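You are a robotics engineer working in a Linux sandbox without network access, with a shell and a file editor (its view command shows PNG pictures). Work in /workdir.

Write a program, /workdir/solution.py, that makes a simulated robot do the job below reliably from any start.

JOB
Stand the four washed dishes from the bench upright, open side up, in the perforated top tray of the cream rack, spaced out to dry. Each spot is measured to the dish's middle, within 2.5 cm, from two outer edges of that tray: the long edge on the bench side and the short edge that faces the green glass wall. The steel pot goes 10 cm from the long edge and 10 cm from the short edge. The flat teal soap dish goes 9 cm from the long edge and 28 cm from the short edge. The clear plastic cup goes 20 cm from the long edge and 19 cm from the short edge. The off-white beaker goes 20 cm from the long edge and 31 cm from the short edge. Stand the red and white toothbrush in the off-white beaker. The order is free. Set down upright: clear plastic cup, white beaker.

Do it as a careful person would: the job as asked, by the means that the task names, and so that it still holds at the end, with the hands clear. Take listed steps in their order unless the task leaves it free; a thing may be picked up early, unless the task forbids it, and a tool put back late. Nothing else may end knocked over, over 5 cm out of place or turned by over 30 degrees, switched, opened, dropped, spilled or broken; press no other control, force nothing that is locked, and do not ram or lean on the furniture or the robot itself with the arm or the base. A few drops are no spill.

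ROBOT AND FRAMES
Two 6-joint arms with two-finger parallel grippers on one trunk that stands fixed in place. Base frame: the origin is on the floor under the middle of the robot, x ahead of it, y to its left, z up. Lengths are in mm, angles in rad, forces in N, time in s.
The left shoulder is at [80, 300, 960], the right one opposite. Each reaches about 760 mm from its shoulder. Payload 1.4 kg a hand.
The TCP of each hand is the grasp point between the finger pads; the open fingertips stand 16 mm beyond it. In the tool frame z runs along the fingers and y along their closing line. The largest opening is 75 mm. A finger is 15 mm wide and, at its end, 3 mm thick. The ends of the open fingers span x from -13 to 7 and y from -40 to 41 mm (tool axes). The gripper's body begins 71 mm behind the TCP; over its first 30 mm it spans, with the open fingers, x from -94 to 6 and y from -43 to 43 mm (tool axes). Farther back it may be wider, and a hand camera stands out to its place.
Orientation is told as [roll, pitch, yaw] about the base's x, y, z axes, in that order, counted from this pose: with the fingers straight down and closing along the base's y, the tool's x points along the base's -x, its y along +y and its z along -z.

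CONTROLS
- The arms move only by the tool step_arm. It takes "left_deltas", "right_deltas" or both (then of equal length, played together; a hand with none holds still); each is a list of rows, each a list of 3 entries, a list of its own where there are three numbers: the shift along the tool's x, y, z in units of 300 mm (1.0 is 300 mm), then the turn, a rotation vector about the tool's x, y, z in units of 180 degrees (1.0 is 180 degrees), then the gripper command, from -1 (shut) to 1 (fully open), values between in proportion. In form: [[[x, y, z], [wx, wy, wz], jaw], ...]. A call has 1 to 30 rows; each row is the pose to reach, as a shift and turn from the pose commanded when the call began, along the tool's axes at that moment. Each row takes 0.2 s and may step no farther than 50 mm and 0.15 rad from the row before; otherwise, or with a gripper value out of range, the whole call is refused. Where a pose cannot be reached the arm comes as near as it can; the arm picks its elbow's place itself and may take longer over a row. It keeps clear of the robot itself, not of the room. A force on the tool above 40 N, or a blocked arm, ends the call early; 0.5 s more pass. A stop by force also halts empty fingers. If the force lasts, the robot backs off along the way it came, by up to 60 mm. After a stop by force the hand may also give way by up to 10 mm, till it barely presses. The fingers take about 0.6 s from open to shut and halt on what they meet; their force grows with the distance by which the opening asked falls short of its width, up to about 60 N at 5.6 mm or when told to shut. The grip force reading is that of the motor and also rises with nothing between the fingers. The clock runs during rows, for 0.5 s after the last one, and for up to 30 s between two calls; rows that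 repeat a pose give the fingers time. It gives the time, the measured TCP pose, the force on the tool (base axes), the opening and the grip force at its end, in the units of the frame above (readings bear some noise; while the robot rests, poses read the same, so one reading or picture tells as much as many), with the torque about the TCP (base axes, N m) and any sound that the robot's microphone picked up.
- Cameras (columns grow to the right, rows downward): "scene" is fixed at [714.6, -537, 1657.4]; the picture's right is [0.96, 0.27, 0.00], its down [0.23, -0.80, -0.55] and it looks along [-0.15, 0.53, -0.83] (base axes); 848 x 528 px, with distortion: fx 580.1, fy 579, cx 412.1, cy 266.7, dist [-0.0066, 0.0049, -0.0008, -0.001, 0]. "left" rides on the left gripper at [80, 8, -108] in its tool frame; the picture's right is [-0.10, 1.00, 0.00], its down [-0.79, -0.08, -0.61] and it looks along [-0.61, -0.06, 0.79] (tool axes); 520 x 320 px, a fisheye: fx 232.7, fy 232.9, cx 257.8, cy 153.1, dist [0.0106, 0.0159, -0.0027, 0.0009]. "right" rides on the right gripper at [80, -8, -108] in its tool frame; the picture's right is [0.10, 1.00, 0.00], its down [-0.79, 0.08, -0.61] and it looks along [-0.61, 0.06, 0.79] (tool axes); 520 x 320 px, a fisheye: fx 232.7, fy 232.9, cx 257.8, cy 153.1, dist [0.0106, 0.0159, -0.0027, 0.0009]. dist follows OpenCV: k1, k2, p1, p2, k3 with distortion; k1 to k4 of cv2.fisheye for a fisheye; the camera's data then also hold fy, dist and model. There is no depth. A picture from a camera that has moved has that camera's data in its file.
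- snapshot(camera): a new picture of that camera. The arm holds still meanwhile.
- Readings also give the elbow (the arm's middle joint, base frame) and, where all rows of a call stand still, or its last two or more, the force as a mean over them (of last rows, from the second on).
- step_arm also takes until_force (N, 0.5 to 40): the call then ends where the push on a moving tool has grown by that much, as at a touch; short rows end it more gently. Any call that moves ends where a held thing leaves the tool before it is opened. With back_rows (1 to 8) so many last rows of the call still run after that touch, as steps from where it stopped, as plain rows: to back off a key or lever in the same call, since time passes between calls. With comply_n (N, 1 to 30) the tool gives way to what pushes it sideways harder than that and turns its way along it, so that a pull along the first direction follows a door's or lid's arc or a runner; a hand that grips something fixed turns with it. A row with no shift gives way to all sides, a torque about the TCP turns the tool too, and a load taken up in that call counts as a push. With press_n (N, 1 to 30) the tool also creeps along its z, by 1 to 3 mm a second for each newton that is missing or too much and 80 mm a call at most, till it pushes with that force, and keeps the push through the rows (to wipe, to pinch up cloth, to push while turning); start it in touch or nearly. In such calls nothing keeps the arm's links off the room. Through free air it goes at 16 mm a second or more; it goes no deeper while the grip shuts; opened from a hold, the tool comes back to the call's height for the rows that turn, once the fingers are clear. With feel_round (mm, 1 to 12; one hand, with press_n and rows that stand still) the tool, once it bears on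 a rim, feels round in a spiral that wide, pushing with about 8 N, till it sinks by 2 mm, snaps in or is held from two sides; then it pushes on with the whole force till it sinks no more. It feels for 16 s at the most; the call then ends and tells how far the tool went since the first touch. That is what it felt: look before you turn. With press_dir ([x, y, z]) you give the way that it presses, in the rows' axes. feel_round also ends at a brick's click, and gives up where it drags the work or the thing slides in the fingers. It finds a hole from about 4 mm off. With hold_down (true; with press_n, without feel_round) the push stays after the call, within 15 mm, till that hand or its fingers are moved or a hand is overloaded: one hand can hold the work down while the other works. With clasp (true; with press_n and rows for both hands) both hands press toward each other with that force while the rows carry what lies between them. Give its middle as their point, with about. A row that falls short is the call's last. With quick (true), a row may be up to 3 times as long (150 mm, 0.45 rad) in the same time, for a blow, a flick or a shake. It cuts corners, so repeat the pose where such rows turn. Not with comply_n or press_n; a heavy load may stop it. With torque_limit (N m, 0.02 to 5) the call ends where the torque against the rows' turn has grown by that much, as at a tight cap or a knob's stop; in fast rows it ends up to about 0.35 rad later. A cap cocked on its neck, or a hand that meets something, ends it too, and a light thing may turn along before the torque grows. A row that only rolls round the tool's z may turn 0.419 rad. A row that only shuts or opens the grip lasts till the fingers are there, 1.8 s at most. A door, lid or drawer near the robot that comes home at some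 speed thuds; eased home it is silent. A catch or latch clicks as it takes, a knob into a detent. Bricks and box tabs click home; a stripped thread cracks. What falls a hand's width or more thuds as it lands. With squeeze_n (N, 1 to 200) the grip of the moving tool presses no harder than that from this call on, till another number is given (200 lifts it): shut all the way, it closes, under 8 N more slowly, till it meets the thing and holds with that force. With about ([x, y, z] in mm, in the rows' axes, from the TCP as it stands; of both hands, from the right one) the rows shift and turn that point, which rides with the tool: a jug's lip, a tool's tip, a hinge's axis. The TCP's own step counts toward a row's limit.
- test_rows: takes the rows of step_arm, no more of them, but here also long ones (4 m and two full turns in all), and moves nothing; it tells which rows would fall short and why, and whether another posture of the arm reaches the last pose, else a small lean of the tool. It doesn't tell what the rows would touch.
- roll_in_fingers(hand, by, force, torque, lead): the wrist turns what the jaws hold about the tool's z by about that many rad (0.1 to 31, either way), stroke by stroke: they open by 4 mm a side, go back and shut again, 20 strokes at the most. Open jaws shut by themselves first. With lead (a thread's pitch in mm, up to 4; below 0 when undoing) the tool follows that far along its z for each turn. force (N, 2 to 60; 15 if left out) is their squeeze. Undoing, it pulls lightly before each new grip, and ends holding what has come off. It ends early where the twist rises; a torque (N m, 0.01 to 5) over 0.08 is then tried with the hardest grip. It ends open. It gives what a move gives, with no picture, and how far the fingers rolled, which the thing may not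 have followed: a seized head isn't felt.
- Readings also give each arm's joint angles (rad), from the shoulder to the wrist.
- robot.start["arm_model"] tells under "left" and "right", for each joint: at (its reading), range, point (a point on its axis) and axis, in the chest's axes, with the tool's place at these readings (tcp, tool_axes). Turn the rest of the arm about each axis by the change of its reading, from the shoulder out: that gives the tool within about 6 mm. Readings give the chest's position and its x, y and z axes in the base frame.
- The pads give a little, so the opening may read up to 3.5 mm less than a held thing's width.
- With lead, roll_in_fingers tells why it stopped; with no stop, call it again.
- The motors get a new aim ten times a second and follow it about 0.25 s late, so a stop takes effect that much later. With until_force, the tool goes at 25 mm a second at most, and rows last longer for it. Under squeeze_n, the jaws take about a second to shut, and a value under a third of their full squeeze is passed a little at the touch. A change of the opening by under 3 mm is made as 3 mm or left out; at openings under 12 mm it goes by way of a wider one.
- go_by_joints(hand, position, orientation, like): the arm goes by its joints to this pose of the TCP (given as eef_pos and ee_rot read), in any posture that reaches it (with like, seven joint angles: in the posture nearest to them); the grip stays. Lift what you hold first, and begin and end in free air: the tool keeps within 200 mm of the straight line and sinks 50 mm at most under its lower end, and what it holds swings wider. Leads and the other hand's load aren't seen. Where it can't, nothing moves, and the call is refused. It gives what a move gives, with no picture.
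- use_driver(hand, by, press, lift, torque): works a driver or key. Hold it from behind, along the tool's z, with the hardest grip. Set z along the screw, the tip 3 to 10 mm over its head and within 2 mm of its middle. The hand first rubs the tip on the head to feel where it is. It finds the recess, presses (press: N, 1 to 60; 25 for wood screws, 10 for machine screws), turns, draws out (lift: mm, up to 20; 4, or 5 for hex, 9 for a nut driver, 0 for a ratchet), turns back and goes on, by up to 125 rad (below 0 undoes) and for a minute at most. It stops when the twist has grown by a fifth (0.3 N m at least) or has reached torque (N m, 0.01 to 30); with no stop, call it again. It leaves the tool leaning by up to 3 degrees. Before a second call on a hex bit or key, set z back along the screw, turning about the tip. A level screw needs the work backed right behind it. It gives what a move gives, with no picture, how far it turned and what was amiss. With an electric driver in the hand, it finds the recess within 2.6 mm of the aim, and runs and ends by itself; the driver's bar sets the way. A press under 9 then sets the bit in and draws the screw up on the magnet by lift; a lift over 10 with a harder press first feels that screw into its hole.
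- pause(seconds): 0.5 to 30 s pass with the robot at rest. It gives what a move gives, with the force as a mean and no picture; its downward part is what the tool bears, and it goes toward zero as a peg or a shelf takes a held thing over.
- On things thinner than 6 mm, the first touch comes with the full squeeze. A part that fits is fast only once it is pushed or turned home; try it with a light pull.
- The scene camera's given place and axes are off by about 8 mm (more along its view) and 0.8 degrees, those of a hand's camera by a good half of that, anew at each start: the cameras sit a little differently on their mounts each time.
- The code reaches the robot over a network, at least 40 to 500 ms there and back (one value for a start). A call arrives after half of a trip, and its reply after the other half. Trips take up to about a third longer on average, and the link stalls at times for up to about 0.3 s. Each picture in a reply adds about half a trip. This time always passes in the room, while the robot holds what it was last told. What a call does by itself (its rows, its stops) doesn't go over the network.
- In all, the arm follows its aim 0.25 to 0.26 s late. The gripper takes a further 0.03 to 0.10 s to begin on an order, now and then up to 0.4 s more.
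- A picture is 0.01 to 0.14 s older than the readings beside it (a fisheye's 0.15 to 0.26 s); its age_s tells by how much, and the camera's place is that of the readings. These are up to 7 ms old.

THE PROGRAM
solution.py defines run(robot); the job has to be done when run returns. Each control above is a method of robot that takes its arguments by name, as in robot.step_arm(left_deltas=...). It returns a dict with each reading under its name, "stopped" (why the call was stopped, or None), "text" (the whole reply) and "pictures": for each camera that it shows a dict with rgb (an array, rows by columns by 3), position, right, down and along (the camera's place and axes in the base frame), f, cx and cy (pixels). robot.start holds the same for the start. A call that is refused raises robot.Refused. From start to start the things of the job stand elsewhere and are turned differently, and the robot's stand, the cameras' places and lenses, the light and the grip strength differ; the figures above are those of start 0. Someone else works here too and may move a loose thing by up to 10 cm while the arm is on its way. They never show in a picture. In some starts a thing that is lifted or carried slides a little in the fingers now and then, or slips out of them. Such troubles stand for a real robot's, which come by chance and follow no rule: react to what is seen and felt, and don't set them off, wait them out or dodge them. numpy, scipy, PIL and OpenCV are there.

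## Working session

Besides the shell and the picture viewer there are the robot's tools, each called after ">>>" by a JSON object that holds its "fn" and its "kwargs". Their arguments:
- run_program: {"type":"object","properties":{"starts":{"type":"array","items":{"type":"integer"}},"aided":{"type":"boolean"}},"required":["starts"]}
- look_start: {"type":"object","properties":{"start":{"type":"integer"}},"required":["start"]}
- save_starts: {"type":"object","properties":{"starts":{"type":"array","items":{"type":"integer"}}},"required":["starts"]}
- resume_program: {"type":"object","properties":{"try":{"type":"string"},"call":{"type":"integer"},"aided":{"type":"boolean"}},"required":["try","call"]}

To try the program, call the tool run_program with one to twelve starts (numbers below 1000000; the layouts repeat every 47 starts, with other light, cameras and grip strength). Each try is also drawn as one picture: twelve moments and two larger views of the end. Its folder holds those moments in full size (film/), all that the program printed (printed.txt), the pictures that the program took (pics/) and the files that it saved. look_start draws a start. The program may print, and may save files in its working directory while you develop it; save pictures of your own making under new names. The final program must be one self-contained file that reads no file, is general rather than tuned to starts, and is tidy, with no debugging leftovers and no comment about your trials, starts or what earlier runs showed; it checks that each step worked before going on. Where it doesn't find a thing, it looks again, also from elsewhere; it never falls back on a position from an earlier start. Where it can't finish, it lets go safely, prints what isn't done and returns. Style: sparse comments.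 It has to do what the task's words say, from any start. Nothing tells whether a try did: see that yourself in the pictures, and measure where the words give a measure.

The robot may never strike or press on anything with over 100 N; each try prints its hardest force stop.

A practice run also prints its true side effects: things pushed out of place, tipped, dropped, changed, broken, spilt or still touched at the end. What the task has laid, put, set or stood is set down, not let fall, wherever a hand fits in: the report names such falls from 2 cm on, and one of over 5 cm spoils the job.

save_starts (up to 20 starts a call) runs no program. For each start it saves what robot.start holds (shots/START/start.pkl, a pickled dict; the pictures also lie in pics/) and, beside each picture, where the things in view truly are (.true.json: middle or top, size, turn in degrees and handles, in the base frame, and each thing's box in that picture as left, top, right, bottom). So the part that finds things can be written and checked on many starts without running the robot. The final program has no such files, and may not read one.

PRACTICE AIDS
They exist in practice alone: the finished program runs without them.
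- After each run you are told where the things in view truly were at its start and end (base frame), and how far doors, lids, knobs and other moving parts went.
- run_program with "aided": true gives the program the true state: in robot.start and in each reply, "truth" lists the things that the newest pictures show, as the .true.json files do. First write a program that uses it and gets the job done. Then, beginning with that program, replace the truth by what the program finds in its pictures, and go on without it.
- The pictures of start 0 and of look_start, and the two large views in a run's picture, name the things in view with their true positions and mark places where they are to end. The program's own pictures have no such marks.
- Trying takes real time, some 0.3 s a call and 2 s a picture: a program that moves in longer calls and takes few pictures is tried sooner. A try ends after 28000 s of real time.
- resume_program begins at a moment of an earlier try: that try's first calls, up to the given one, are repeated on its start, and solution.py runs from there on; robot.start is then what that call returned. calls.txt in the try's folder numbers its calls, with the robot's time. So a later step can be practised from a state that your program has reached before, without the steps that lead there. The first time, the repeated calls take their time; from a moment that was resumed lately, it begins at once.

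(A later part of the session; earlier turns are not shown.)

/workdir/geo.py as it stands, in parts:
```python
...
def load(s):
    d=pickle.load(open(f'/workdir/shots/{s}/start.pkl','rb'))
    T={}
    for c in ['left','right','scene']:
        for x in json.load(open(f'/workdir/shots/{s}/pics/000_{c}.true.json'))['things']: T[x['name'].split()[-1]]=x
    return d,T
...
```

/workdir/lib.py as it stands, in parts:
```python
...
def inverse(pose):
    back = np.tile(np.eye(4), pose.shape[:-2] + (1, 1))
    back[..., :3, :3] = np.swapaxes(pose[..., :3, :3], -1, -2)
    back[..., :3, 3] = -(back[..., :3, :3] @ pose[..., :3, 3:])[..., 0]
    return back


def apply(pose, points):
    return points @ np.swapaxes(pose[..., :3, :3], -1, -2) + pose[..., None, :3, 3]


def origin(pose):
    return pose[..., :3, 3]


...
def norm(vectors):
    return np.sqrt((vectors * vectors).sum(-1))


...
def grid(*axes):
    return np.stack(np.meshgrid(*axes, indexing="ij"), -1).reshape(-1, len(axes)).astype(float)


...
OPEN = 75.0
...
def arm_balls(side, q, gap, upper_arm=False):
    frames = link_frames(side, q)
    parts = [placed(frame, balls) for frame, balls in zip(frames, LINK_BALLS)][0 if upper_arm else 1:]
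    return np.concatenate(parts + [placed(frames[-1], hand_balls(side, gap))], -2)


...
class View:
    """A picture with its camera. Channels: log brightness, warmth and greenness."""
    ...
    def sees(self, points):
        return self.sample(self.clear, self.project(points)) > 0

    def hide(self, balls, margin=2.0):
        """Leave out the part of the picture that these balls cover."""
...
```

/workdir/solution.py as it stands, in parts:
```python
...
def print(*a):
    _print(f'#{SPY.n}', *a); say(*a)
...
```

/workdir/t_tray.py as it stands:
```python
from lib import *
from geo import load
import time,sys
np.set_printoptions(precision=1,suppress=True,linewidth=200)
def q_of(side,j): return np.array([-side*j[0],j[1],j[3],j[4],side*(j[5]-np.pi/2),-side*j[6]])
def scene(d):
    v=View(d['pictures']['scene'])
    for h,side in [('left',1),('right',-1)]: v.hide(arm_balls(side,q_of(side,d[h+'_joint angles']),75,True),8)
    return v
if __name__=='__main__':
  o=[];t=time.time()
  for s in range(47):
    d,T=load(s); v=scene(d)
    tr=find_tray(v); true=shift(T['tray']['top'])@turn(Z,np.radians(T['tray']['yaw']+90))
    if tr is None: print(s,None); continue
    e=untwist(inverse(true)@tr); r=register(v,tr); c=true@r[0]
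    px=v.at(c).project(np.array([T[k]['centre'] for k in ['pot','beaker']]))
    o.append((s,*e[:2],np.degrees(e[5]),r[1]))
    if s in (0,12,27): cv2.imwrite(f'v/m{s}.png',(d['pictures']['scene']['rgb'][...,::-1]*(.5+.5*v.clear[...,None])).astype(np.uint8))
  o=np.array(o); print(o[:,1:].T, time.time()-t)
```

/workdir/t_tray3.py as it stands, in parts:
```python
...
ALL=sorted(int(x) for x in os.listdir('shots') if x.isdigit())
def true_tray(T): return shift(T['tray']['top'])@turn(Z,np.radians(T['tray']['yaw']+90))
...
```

>>> {"fn": "run_program", "kwargs": {"starts": [5300,5349,5398,5447,5496,5545,5594,5643,5692,5741], "aided": true}}

```text
start 5300: the program ran to its end; ended at 399 s after 199 calls; force stops 0; side effects: none; picture: runs/047_start5300/film.png
truly, at the start (base frame, mm): steel pot middle [804.0, 154.0, 826.0], turned -45.0 degrees; top rack tray top [453.0, 99.0, 820.0], turned -45.0 degrees; soap dish middle [565.0, 564.0, 808.0], turned -45.0 degrees; clear dosing cup middle [677.0, 239.0, 835.0], turned -45.0 degrees; white beaker middle [622.0, 454.0, 843.0], turned -126.0 degrees; old toothbrush middle [645.0, 296.0, 805.0], turned -45.0 degrees; green bench drawer middle [533.0, 533.0, 669.0], slid to 0.0 (shut 0.0, open 330.0)
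truly, at the end (base frame, mm): steel pot middle [544.0, 56.0, 846.0], turned -115.0 degrees; top rack tray top [453.0, 99.0, 820.0], turned -45.0 degrees; soap dish middle [423.0, 190.0, 828.0], turned -47.0 degrees; clear dosing cup middle [410.0, 50.0, 855.0], turned -45.0 degrees; white beaker middle [327.0, 134.0, 863.0], turned -125.0 degrees; old toothbrush middle [342.0, 149.0, 904.0], turned 129.0 degrees; green bench drawer middle [533.0, 533.0, 669.0], slid to 0.0 (shut 0.0, open 330.0)
truly, parts that move: green bench drawer slides from 0 (shut) to 330 (open) mm: 0 at the start, 0 to 0 on the way, 0 at the end; yellow bench drawer slides from 0 (shut) to 330 (open) mm: 0 at the start, 0 to 0 on the way, 0 at the end
#199 Everything is in place.
#199 time 601 cpu 64

start 5349: the program ran to its end; ended at 295 s after 192 calls; force stops 0; side effects: none; picture: runs/047_start5349/film.png
truly, at the start (base frame, mm): steel pot middle [678.0, -260.0, 826.0], turned -90.0 degrees; top rack tray top [390.0, -50.0, 820.0], turned -90.0 degrees; soap dish middle [774.0, 251.0, 808.0], turned -90.0 degrees; clear dosing cup middle [647.0, -110.0, 835.0], turned -90.0 degrees; white beaker middle [639.0, 39.0, 843.0], turned -159.0 degrees; old toothbrush middle [665.0, -47.0, 805.0], turned -90.0 degrees; yellow bench drawer middle [754.0, -347.0, 669.0], slid to 0.0 (shut 0.0, open 330.0); green bench drawer middle [754.0, 200.0, 669.0], slid to 0.0 (shut 0.0, open 330.0)
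truly, at the end (base frame, mm): steel pot middle [426.0, -137.0, 846.0], turned -31.0 degrees; top rack tray top [390.0, -50.0, 820.0], turned -90.0 degrees; soap dish middle [439.0, 37.0, 828.0], turned -88.0 degrees; clear dosing cup middle [322.0, -49.0, 855.0], turned -99.0 degrees; white beaker middle [331.0, 66.0, 863.0], turned -161.0 degrees; old toothbrush middle [313.0, 75.0, 904.0], turned -134.0 degrees; frosted sliding door middle [61.0, -777.0, 1021.0], slid to 650.0 (shut 0.0, open 650.0)
truly, parts that move: yellow bench drawer slides from 0 (shut) to 330 (open) mm: 0 at the start, 0 to 0 on the way, 0 at the end; green bench drawer slides from 0 (shut) to 330 (open) mm: 0 at the start, 0 to 0 on the way, 0 at the end; frosted sliding door slides from 0 (shut) to 650 (open) mm: 650 at the start, 650 to 650 on the way, 650 at the end
#192 Everything is in place.
#192 time 483 cpu 59

start 5398: the program ran to its end; ended at 345 s after 205 calls; force stops 0; side effects: none; picture: runs/047_start5398/film.png
truly, at the start (base frame, mm): steel pot middle [678.0, -160.0, 826.0], turned -90.0 degrees; top rack tray top [390.0, 50.0, 820.0], turned -90.0 degrees; soap dish middle [622.0, 163.0, 808.0], turned -90.0 degrees; clear dosing cup middle [647.0, -10.0, 835.0], turned -90.0 degrees; white beaker middle [751.0, 162.0, 843.0], turned -79.0 degrees; old toothbrush middle [665.0, 53.0, 805.0], turned -90.0 degrees; green bench drawer middle [754.0, 300.0, 669.0], slid to 0.0 (shut 0.0, open 330.0); yellow bench drawer middle [754.0, -247.0, 669.0], slid to 0.0 (shut 0.0, open 330.0)
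truly, at the end (base frame, mm): steel pot middle [428.0, -40.0, 846.0], turned -57.0 degrees; top rack tray top [390.0, 50.0, 820.0], turned -90.0 degrees; soap dish middle [436.0, 135.0, 828.0], turned -34.0 degrees; clear dosing cup middle [323.0, 53.0, 855.0], turned -88.0 degrees; white beaker middle [335.0, 168.0, 863.0], turned -148.0 degrees; old toothbrush middle [356.0, 176.0, 904.0], turned 124.0 degrees
truly, parts that move: green bench drawer slides from 0 (shut) to 330 (open) mm: 0 at the start, 0 to 0 on the way, 0 at the end; yellow bench drawer slides from 0 (shut) to 330 (open) mm: 0 at the start, 0 to 0 on the way, 0 at the end; frosted sliding door slides from 0 (shut) to 650 (open) mm: 650 at the start, 650 to 650 on the way, 650 at the end
#74 the clear cup has been moved
#205 Everything is in place.
#205 time 545 cpu 68

start 5447: the program ran to its end; ended at 345 s after 207 calls; force stops 0; side effects: none; picture: runs/047_start5447/film.png
truly, at the start (base frame, mm): steel pot middle [804.0, 154.0, 826.0], turned -45.0 degrees; top rack tray top [453.0, 99.0, 820.0], turned -45.0 degrees; soap dish middle [540.0, 550.0, 808.0], turned -45.0 degrees; clear dosing cup middle [677.0, 239.0, 835.0], turned -45.0 degrees; white beaker middle [679.0, 433.0, 843.0], turned -33.0 degrees; old toothbrush middle [645.0, 296.0, 805.0], turned -45.0 degrees; green bench drawer middle [533.0, 533.0, 669.0], slid to 0.0 (shut 0.0, open 330.0)
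truly, at the end (base frame, mm): steel pot middle [540.0, 58.0, 846.0], turned -82.0 degrees; top rack tray top [453.0, 99.0, 820.0], turned -45.0 degrees; soap dish middle [422.0, 195.0, 828.0], turned -46.0 degrees; clear dosing cup middle [408.0, 51.0, 855.0], turned -44.0 degrees; white beaker middle [332.0, 134.0, 863.0], turned -126.0 degrees; old toothbrush middle [348.0, 149.0, 904.0], turned 139.0 degrees; green bench drawer middle [533.0, 533.0, 669.0], slid to 0.0 (shut 0.0, open 330.0)
truly, parts that move: green bench drawer slides from 0 (shut) to 330 (open) mm: 0 at the start, 0 to 0 on the way, 0 at the end; yellow bench drawer slides from 0 (shut) to 330 (open) mm: 0 at the start, 0 to 0 on the way, 0 at the end; spray bottle trigger turns from 0 (shut) to 20 (open) degrees: -0 at the start, -0 to -0 on the way, -0 at the end
#207 Everything is in place.
#207 time 558 cpu 67

start 5496: the program ran to its end; ended at 343 s after 195 calls; force stops 0; side effects: none; picture: runs/047_start5496/film.png
truly, at the start (base frame, mm): steel pot middle [678.0, -210.0, 826.0], turned -90.0 degrees; top rack tray top [390.0, 0.0, 820.0], turned -90.0 degrees; soap dish middle [585.0, 118.0, 808.0], turned -90.0 degrees; clear dosing cup middle [647.0, -60.0, 835.0], turned -90.0 degrees; white beaker middle [705.0, 108.0, 843.0], turned -102.0 degrees; old toothbrush middle [665.0, 3.0, 805.0], turned -90.0 degrees; yellow bench drawer middle [754.0, -297.0, 669.0], slid to 0.0 (shut 0.0, open 330.0); green bench drawer middle [754.0, 250.0, 669.0], slid to 0.0 (shut 0.0, open 330.0)
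truly, at the end (base frame, mm): steel pot middle [428.0, -89.0, 846.0], turned -40.0 degrees; top rack tray top [390.0, 0.0, 820.0], turned -90.0 degrees; soap dish middle [436.0, 90.0, 828.0], turned -30.0 degrees; clear dosing cup middle [328.0, -5.0, 855.0], turned -39.0 degrees; white beaker middle [332.0, 117.0, 863.0], turned -160.0 degrees; old toothbrush middle [312.0, 123.0, 904.0], turned -123.0 degrees; frosted sliding door middle [61.0, -727.0, 1021.0], slid to 650.0 (shut 0.0, open 650.0)
truly, parts that move: yellow bench drawer slides from 0 (shut) to 330 (open) mm: 0 at the start, 0 to 0 on the way, 0 at the end; green bench drawer slides from 0 (shut) to 330 (open) mm: 0 at the start, 0 to 0 on the way, 0 at the end; frosted sliding door slides from 0 (shut) to 650 (open) mm: 650 at the start, 650 to 650 on the way, 650 at the end
#195 Everything is in place.
#195 time 542 cpu 62

start 5545: the program ran to its end; ended at 381 s after 203 calls; force stops 0; side effects: none; picture: runs/047_start5545/film.png
truly, at the start (base frame, mm): steel pot middle [678.0, -160.0, 826.0], turned -90.0 degrees; top rack tray top [390.0, 50.0, 820.0], turned -90.0 degrees; soap dish middle [777.0, 354.0, 808.0], turned -90.0 degrees; clear dosing cup middle [647.0, -10.0, 835.0], turned -90.0 degrees; white beaker middle [770.0, 126.0, 843.0], turned -57.0 degrees; old toothbrush middle [665.0, 53.0, 805.0], turned -90.0 degrees; green bench drawer middle [754.0, 300.0, 669.0], slid to 0.0 (shut 0.0, open 330.0); yellow bench drawer middle [754.0, -247.0, 669.0], slid to 0.0 (shut 0.0, open 330.0)
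truly, at the end (base frame, mm): steel pot middle [425.0, -39.0, 846.0], turned -61.0 degrees; top rack tray top [390.0, 50.0, 820.0], turned -90.0 degrees; soap dish middle [437.0, 134.0, 828.0], turned -179.0 degrees; clear dosing cup middle [328.0, 46.0, 855.0], turned -130.0 degrees; white beaker middle [336.0, 165.0, 863.0], turned -131.0 degrees; old toothbrush middle [356.0, 173.0, 904.0], turned 122.0 degrees
truly, parts that move: green bench drawer slides from 0 (shut) to 330 (open) mm: 0 at the start, 0 to 0 on the way, 0 at the end; yellow bench drawer slides from 0 (shut) to 330 (open) mm: 0 at the start, 0 to 0 on the way, 0 at the end; frosted sliding door slides from 0 (shut) to 650 (open) mm: 650 at the start, 650 to 650 on the way, 650 at the end
#43 the soap dish has been moved
#203 Everything is in place.
#203 time 583 cpu 69

start 5594: the program ran to its end; ended at 339 s after 211 calls; force stops 0; side effects: none; picture: runs/047_start5594/film.png
truly, at the start (base frame, mm): steel pot middle [678.0, -160.0, 826.0], turned -90.0 degrees; top rack tray top [390.0, 50.0, 820.0], turned -90.0 degrees; soap dish middle [788.0, 324.0, 808.0], turned -90.0 degrees; clear dosing cup middle [647.0, -10.0, 835.0], turned -90.0 degrees; white beaker middle [631.0, 159.0, 843.0], turned -79.0 degrees; old toothbrush middle [665.0, 53.0, 805.0], turned -90.0 degrees; green bench drawer middle [754.0, 300.0, 669.0], slid to 0.0 (shut 0.0, open 330.0); yellow bench drawer middle [754.0, -247.0, 669.0], slid to 0.0 (shut 0.0, open 330.0)
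truly, at the end (base frame, mm): steel pot middle [430.0, -37.0, 846.0], turned -71.0 degrees; top rack tray top [390.0, 50.0, 820.0], turned -90.0 degrees; soap dish middle [444.0, 133.0, 828.0], turned -90.0 degrees; clear dosing cup middle [324.0, 51.0, 855.0], turned -50.0 degrees; white beaker middle [333.0, 163.0, 863.0], turned -80.0 degrees; old toothbrush middle [321.0, 144.0, 903.0], turned 6.0 degrees
truly, parts that move: green bench drawer slides from 0 (shut) to 330 (open) mm: 0 at the start, 0 to 0 on the way, 0 at the end; yellow bench drawer slides from 0 (shut) to 330 (open) mm: 0 at the start, 0 to 0 on the way, 0 at the end; frosted sliding door slides from 0 (shut) to 650 (open) mm: 650 at the start, 650 to 650 on the way, 650 at the end
#53 STOPPED stopped in row 7 (left hand): the held thing left the tool; the commanded pose is now the measured one
#53 the left arm was stopped: stopped in row 7 (left hand): the held thing left the tool; the commanded pose is now the measured one
#211 Everything is in place.
#211 time 533 cpu 65

start 5643: the program ran to its end; ended at 434 s after 204 calls; force stops 0; side effects: none; picture: runs/047_start5643/film.png
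truly, at the start (base frame, mm): steel pot middle [678.0, -260.0, 826.0], turned -90.0 degrees; top rack tray top [390.0, -50.0, 820.0], turned -90.0 degrees; soap dish middle [685.0, 150.0, 808.0], turned -90.0 degrees; clear dosing cup middle [647.0, -110.0, 835.0], turned -90.0 degrees; white beaker middle [650.0, 42.0, 843.0], turned -4.0 degrees; old toothbrush middle [665.0, -47.0, 805.0], turned -90.0 degrees; yellow bench drawer middle [754.0, -347.0, 669.0], slid to 0.0 (shut 0.0, open 330.0); green bench drawer middle [754.0, 200.0, 669.0], slid to 0.0 (shut 0.0, open 330.0)
truly, at the end (base frame, mm): steel pot middle [427.0, -140.0, 846.0], turned -32.0 degrees; top rack tray top [390.0, -50.0, 820.0], turned -90.0 degrees; soap dish middle [439.0, 35.0, 828.0], turned -90.0 degrees; clear dosing cup middle [325.0, -49.0, 855.0], turned -90.0 degrees; white beaker middle [329.0, 69.0, 863.0], turned -72.0 degrees; old toothbrush middle [335.0, 45.0, 902.0], turned 85.0 degrees
truly, parts that move: yellow bench drawer slides from 0 (shut) to 330 (open) mm: 0 at the start, 0 to 0 on the way, 0 at the end; green bench drawer slides from 0 (shut) to 330 (open) mm: 0 at the start, 0 to 0 on the way, 0 at the end
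#102 the beaker has been moved
#204 Everything is in place.
#204 time 633 cpu 68

start 5692: the program ran to its end; ended at 323 s after 182 calls; force stops 0; side effects: none; picture: runs/047_start5692/film.png
truly, at the start (base frame, mm): steel pot middle [678.0, -260.0, 826.0], turned -90.0 degrees; top rack tray top [390.0, -50.0, 820.0], turned -90.0 degrees; soap dish middle [652.0, 245.0, 808.0], turned -90.0 degrees; clear dosing cup middle [647.0, -110.0, 835.0], turned -90.0 degrees; white beaker middle [704.0, 38.0, 843.0], turned 80.0 degrees; old toothbrush middle [665.0, -47.0, 805.0], turned -90.0 degrees; yellow bench drawer middle [754.0, -347.0, 669.0], slid to 0.0 (shut 0.0, open 330.0); green bench drawer middle [754.0, 200.0, 669.0], slid to 0.0 (shut 0.0, open 330.0)
truly, at the end (base frame, mm): steel pot middle [429.0, -136.0, 846.0], turned -34.0 degrees; top rack tray top [390.0, -50.0, 820.0], turned -90.0 degrees; soap dish middle [436.0, 35.0, 828.0], turned -90.0 degrees; clear dosing cup middle [326.0, -50.0, 855.0], turned -86.0 degrees; white beaker middle [328.0, 71.0, 863.0], turned 34.0 degrees; old toothbrush middle [311.0, 82.0, 904.0], turned -132.0 degrees
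truly, parts that move: yellow bench drawer slides from 0 (shut) to 330 (open) mm: 0 at the start, 0 to 0 on the way, 0 at the end; green bench drawer slides from 0 (shut) to 330 (open) mm: 0 at the start, 0 to 0 on the way, 0 at the end; frosted sliding door slides from 0 (shut) to 650 (open) mm: 650 at the start, 650 to 650 on the way, 650 at the end
#182 Everything is in place.
#182 time 504 cpu 61

start 5741: the program ran to its end; ended at 310 s after 187 calls; force stops 0; side effects: none; picture: runs/047_start5741/film.png
truly, at the start (base frame, mm): steel pot middle [678.0, -260.0, 826.0], turned -90.0 degrees; top rack tray top [390.0, -50.0, 820.0], turned -90.0 degrees; soap dish middle [708.0, 211.0, 808.0], turned -90.0 degrees; clear dosing cup middle [647.0, -110.0, 835.0], turned -90.0 degrees; white beaker middle [703.0, 34.0, 843.0], turned 105.0 degrees; old toothbrush middle [665.0, -47.0, 805.0], turned -90.0 degrees; yellow bench drawer middle [754.0, -347.0, 669.0], slid to 0.0 (shut 0.0, open 330.0); green bench drawer middle [754.0, 200.0, 669.0], slid to 0.0 (shut 0.0, open 330.0)
truly, at the end (base frame, mm): steel pot middle [427.0, -139.0, 846.0], turned -38.0 degrees; top rack tray top [390.0, -50.0, 820.0], turned -90.0 degrees; soap dish middle [432.0, 36.0, 828.0], turned -90.0 degrees; clear dosing cup middle [328.0, -53.0, 855.0], turned -83.0 degrees; white beaker middle [327.0, 68.0, 863.0], turned 35.0 degrees; old toothbrush middle [343.0, 50.0, 902.0], turned 94.0 degrees
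truly, parts that move: yellow bench drawer slides from 0 (shut) to 330 (open) mm: 0 at the start, 0 to 0 on the way, 0 at the end; green bench drawer slides from 0 (shut) to 330 (open) mm: 0 at the start, 0 to 0 on the way, 0 at the end; frosted sliding door slides from 0 (shut) to 650 (open) mm: 650 at the start, 650 to 650 on the way, 650 at the end
#187 Everything is in place.
#187 time 503 cpu 63
```

```bash
cd /workdir && python3 build.py && sed -n 20,80p src/b_camera.py && python3 - <<'E'
import ast,re,collections
src=open('solution.py').read()
t=ast.parse(src)
names=collections.Counter(re.findall(r'[A-Za-z_]\w*',src))
defs=set()
for n in ast.walk(t):
    if isinstance(n,(ast.FunctionDef,ast.ClassDef)): defs.add(n.name)
    if isinstance(n,ast.Name) and isinstance(n.ctx,ast.Store): defs.add(n.id)
    if isinstance(n,ast.Attribute) and isinstance(n.ctx,ast.Store): defs.add(n.attr)
    if isinstance(n,ast.arg): defs.add(n.arg)
    if isinstance(n,ast.alias): defs.add(n.asname or n.name)
print('used once:',[d for d in defs if names[d]<2])
for f in ast.walk(t):
    if isinstance(f,ast.FunctionDef):
        st={n.id for n in ast.walk(f) if isinstance(n,ast.Name) and isinstance(n.ctx,ast.Store)}|{a.arg for a in f.args.args}
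        ld={n.id for n in ast.walk(f) if isinstance(n,ast.Name) and isinstance(n.ctx,ast.Load)}
        if st-ld-{'_','self'}: print(f.name,st-ld)
print([(i+1,len(l)) for i,l in enumerate(src.split('\n')) if len(l)>120])
E
```

```text
        self.edge_maps, self.changed = {}, 1
        self.clear = np.zeros(red.shape, np.uint8)
        self.clear[2:-2, 2:-2] = 1
        if self.fisheye:
            rows, columns = np.indices(red.shape)
            self.clear[np.hypot(columns - self.centre[0], rows - self.centre[1]) > 1.08 * self.focal[0]] = 0

    def at(self, pose):
        view = copy.copy(self)
        view.pose = pose
        return view

    def project(self, points):
        local = (points - origin(self.pose)) @ self.pose[:3, :3]
        x, y, z = np.moveaxis(local, -1, 0)
        if self.fisheye:
            off_axis = np.hypot(x, y) + 1e-9
            angle = np.minimum(np.arctan2(off_axis, z), 1.6)
            scale = angle * np.polyval([*self.dist[::-1], 1], angle * angle) / off_axis
            return np.stack([x * scale, y * scale], -1) * self.focal + self.centre
        k1, k2, p1, p2, k3 = self.dist
        x, y = (np.clip(value / np.maximum(z, 1), -1.5, 1.5) for value in (x, y))
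        r2 = x * x + y * y
        scale = np.polyval([k3, k2, k1, 1], r2)
        return np.stack([x * scale + 2 * p1 * x * y + p2 * (r2 + 2 * x * x),
                         y * scale + 2 * p2 * x * y + p1 * (r2 + 2 * y * y)], -1) * self.focal + self.centre

    def sample(self, image, pixels):
        flat = pixels.reshape(-1, pixels.shape[-2], 2).astype(np.float32)
        values = cv2.remap(image, flat, None, cv2.INTER_LINEAR)
        return values.reshape(pixels.shape[:-1] + image.shape[2:])

    def edges(self, blur, shading):
        """Gradients across and down the picture, scaled so that every clear edge peaks near one."""
        if (blur, shading) not in self.edge_maps:
            smooth = cv2.GaussianBlur(self.channels, (0, 0), blur) * np.float32([shading, 2.5, 2])
            across, down = (cv2.Sobel(smooth, -1, *order, scale=1 / 8) for order in ((1, 0), (0, 1)))
            window = np.ones((2 * round(2 * blur) + 1,) * 2, np.uint8)
            scale = cv2.dilate(np.sqrt((across ** 2 + down ** 2).sum(-1)), window)[..., None] + 0.022 / blur
            self.edge_maps[blur, shading] = across / scale, down / scale
        return self.edge_maps[blur, shading]

    def red(self):
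        """How far each pixel is red; at the edge of something red it passes one half."""
        _, warm, green = np.moveaxis(cv2.GaussianBlur(self.channels, (0, 0), 0.7) - np.median(self.channels, (0, 1)), -1, 0)
        red = np.minimum(warm, -green)
        return ramp(red / np.maximum(cv2.dilate(red, np.ones((5, 5), np.uint8)), 0.16), 0.25, 0.65)

    def compare(self, earlier):
        """Mark where the picture differs from an earlier one of the same camera."""
        change = cv2.GaussianBlur(self.channels - earlier.channels, (0, 0), 1.0)
        change = norm((change - np.median(change, (0, 1))) * np.float32([1, 2.5, 2]))
        self.changed = np.maximum(ramp(cv2.dilate(change, np.ones((3, 3), np.uint8)), 0.06, 0.12), 1 - earlier.clear)

    def sees(self, points):
        return self.sample(self.clear, self.project(points)) > 0

    def hide(self, balls, margin=2.0):
        """Leave out the part of the picture that these balls cover."""
        self.clear = self.clear.copy()
used once: ['run']
teal {'light'}
faint_blue {'green', 'light'}
off_white {'light'}
tint {'light'}
distance {'hollow'}
outline {'eye'}
[(120, 122), (231, 124), (482, 130), (512, 121), (720, 123), (737, 124), (751, 125), (969, 124), (978, 130), (996, 121), (1036, 122), (1403, 124)]
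```

View /workdir/runs/047_start5594/film.png

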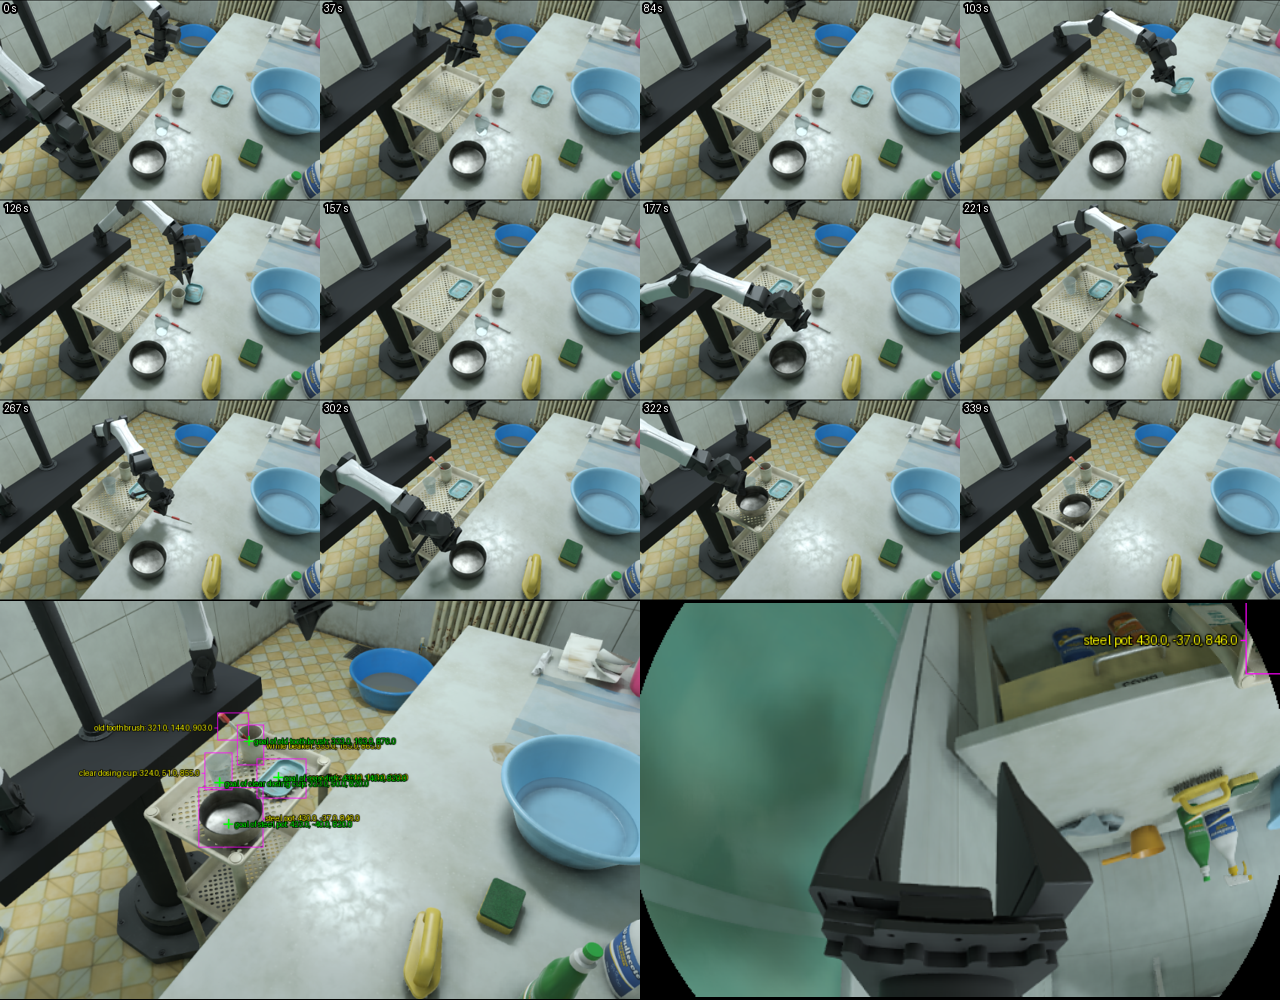

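```bash
cd /workdir && cat t_park.py | head -50; cat logs.py | head -40; ls runs | tail -30; ls shots | wc -l
```

```text
from t_tray3 import *
from t_dims import KEY,truth
POST=eval(sys.argv[1])
def one(s):
    d,T=load(s); v=View(d['pictures']['scene']); tr=true_tray(T); blank=copy.copy(v); full=v.clear.copy()
    area = apply(tr, grid(np.arange(-130, 480, 20), np.arange(-300, 440, 20), [0, 50])); ch=[]
    for side in (1,-1):
        P=np.array([(side*a,*r,0,0) for a,r in POST])
        def hidden(q):
            blank.clear=np.ones_like(full); return (~blank.hide(arm_balls(side,q,OPEN,upper_arm=True),8).sees(area)).sum()+30*norm(q-P[0])
        i=int(np.argmin([hidden(q) for q in P])); ch.append(i); v.hide(arm_balls(side,P[i],OPEN,upper_arm=True),8)
    vis={k:v.sees(apply(truth(T,k),th.balls[:,:3])).mean() for k,th in KEY.items()}
    vis.update({k+'@':v.sees(apply(goal_pose(th,tr),th.balls[:,:3])).mean() for k,th in KEY.items() if th is not BRUSH})
    vis['holes']=v.sees(apply(tr,on_floor(HOLES))).mean()
    return s,vis,ch
with mp.Pool(2) as p: R=p.map(one,ALL)
for k in R[0][1]: print(k,' '.join(f'{a:.2f}({s})' for a,s in sorted((r[1][k],r[0]) for r in R)[:8] if a<.97))
print(collections.Counter(r[2][0] for r in R),collections.Counter(r[2][1] for r in R))
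from t_id import *
from t_dims import KEY
import glob,re
def truej(side,q,e):
    if len(e)==15: return q+joint_errors(side,q,e)
    t=q
    for _ in range(6): t=t+q-readings(side,t,e)
    return t
NEW=pickle.load(open('newcal.pkl','rb'))
class Log:
    def __init__(s,run,new=True):
        s.run=run; s.L=L=pickle.load(open(f'runs/{run}/log.pkl','rb')); s.tray=L['tray']; s.calls={n:(k,kw,r) for n,k,kw,r in L['log']}
        m=re.search(r'CAL \d+s \[([^\]]*)\] (\S+)',open(f'runs/{run}/dbg.txt').read())
        if m:
            t=shift(np.array(m[1].split(),float))@turn(Z,np.radians(float(m[2])))
            if norm(origin(t)-origin(s.tray))>.3: s.tray=t
        s.G=np.eye(4)
        if new and run in NEW: t,L['errors']=NEW[run]; s.G=t@inverse(s.tray); s.tray=t; L['scene']=s.G@L['scene']
        s.truths={}; seen={}; s.reads={}; last=L['start']
        for t in L['start'].get('truth') or []: seen[t['name'].split()[-1]]=t
        for n,k,kw,r in L['log']:
            for t in r.get('truth') or []: seen[t['name'].split()[-1]]=t
            if 'left_eef_pos' in r: last=r
            s.truths[n]=dict(seen); s.reads[n]=last
    def rgb(s,n): k,kw,r=s.calls[n]; return r['pictures'][kw['camera']]['rgb']
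    def cam(s,n): return s.calls[n][1].get('camera')
    def view(s,n):
        h=s.cam(n); v=View(s.calls[n][2]['pictures'][h]); r=s.reads[n]
        if h=='scene':
            v.pose=s.L['scene']
            for i,(a,side) in enumerate((('left',1),('right',-1))):
                q=solve_joints(side,pose_of(r,a)); v.hide(arm_balls(side,truej(side,q,s.L['errors'][i]),r[a+'_finger_gap'],True),8)
            return v
        i=int(h=='right'); side=1-2*i; e=s.L['errors'][i]; m=s.L['mounts'][i]
        q=solve_joints(side,v.pose@inverse(m)); v.tool=forward(side,truej(side,q,e)); v.pose=v.tool@m@twist(e[9:15]); v.gap=r[h+'_finger_gap']
        return v.hide(placed(v.tool,hand_balls(side,v.gap,camera=False)),.5)
    def gauge(s,n):
        tr=s.truths[1]['tray']; return s.tray@inverse(shift(tr['top'])@turn(Z,np.radians(tr['yaw']+90)))
    def centre(s,n,k): return apply(s.gauge(n),np.array([s.truths[n][k]['centre']],float))[0]
    def fits(s): return s.L['fits']
031_start4852
032_start4852
033_start6001
033_start6050
033_start6099
033_start6148
033_start6197
033_start6246
033_start6295
033_start6344
033_start6393
033_start6442
044_start6099
044_start7007
044_start7025
044_start7173
044_start7180
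044_start7189
045_start7189
046_start4852
047_start5300
047_start5349
047_start5398
047_start5447
047_start5496
047_start5545
047_start5594
047_start5643
047_start5692
047_start5741
267
```

```bash
cd /workdir && cat > t_wall.py <<'E'
from t_tray3 import *
P0=[(a,*r) for a in (0.6,0.3,0.9,1.2) for r in ((-0.1, 1.75, 1.1), (-0.5, 2.15, 0.9), (-0.5, 1.3, 1.2))]
def one(s):
    d,T=load(s); v=View(d['pictures']['scene']); tr=true_tray(T); blank=copy.copy(v); full=v.clear.copy()
    area = apply(tr, grid(np.arange(-130, 480, 20), np.arange(-300, 440, 20), [0, 50])); out=[]
    for side in (1,-1):
        P=np.array([(side*a,*r,0,0) for a,*r in P0])
        def hidden(q):
            blank.clear=np.ones_like(full); return (~blank.hide(arm_balls(side,q,OPEN,upper_arm=True),8).sees(area)).sum()+30*norm(q-P[0])
        i=int(np.argmin([hidden(q) for q in P]))
        b=arm_balls(side,P[i],OPEN,upper_arm=True); l=apply(inverse(tr),b[:,:3])
        allmin=min((apply(inverse(tr),arm_balls(side,q,OPEN,True)[:,:3])[:,1]-b[:,3]).min() for q in P)
        out.append((i,round((l[:,1]-b[:,3]).min()),round((l[:,1]+b[:,3]).max()),round(allmin)))
    return s,tuple(origin(tr).round()[:2].tolist()),out
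with mp.Pool(2) as p: R=p.map(one,ALL)
c=collections.Counter((r[1],'R',r[2][1]) for r in R)
for k in sorted(c): print(k,c[k])
E
python3 t_wall.py; python3 - <<'E'
import json,glob
for f in glob.glob('/workdir/shots/0/pics/*.true.json'):
    for t in json.load(open(f)): print(f[-22:],t)
E
```

```text
((390.0, -100.0), 'R', (0, -454, -154, -559)) 20
((390.0, -50.0), 'R', (0, -504, -204, -609)) 118
((390.0, 0.0), 'R', (0, -554, -254, -659)) 16
((390.0, 50.0), 'R', (0, -604, -304, -709)) 56
((440.0, -50.0), 'R', (0, -504, -204, -609)) 13
((440.0, 0.0), 'R', (0, -554, -254, -659)) 11
((453.0, -170.0), 'R', (0, -413, -240, -572)) 5
((453.0, 99.0), 'R', (0, -371, 44, -371)) 28
cs/000_scene.true.json time_s
cs/000_scene.true.json things
cs/000_right.true.json time_s
cs/000_right.true.json things
ics/000_left.true.json time_s
ics/000_left.true.json things
```

```bash
cd /workdir && ls runs/047_start5594/ runs/047_start5594/film; ls runs/047_start5594/pics | head -20
```

```text
runs/047_start5594/:
calls.txt
dbg.txt
film
film.png
log.pkl
pics
printed.txt
solution.py

runs/047_start5594/film:
00_0s.png
01_37s.png
02_84s.png
03_103s.png
04_126s.png
05_157s.png
06_177s.png
07_221s.png
08_267s.png
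09_302s.png
10_322s.png
11_339s.png
000_left.json
000_left.png
000_right.json
000_right.png
000_scene.json
000_scene.png
007_left.json
007_left.png
010_left.json
010_left.png
013_left.json
013_left.png
016_left.json
016_left.png
018_left.json
018_left.png
021_left.json
021_left.png
025_left.json
025_left.png
```

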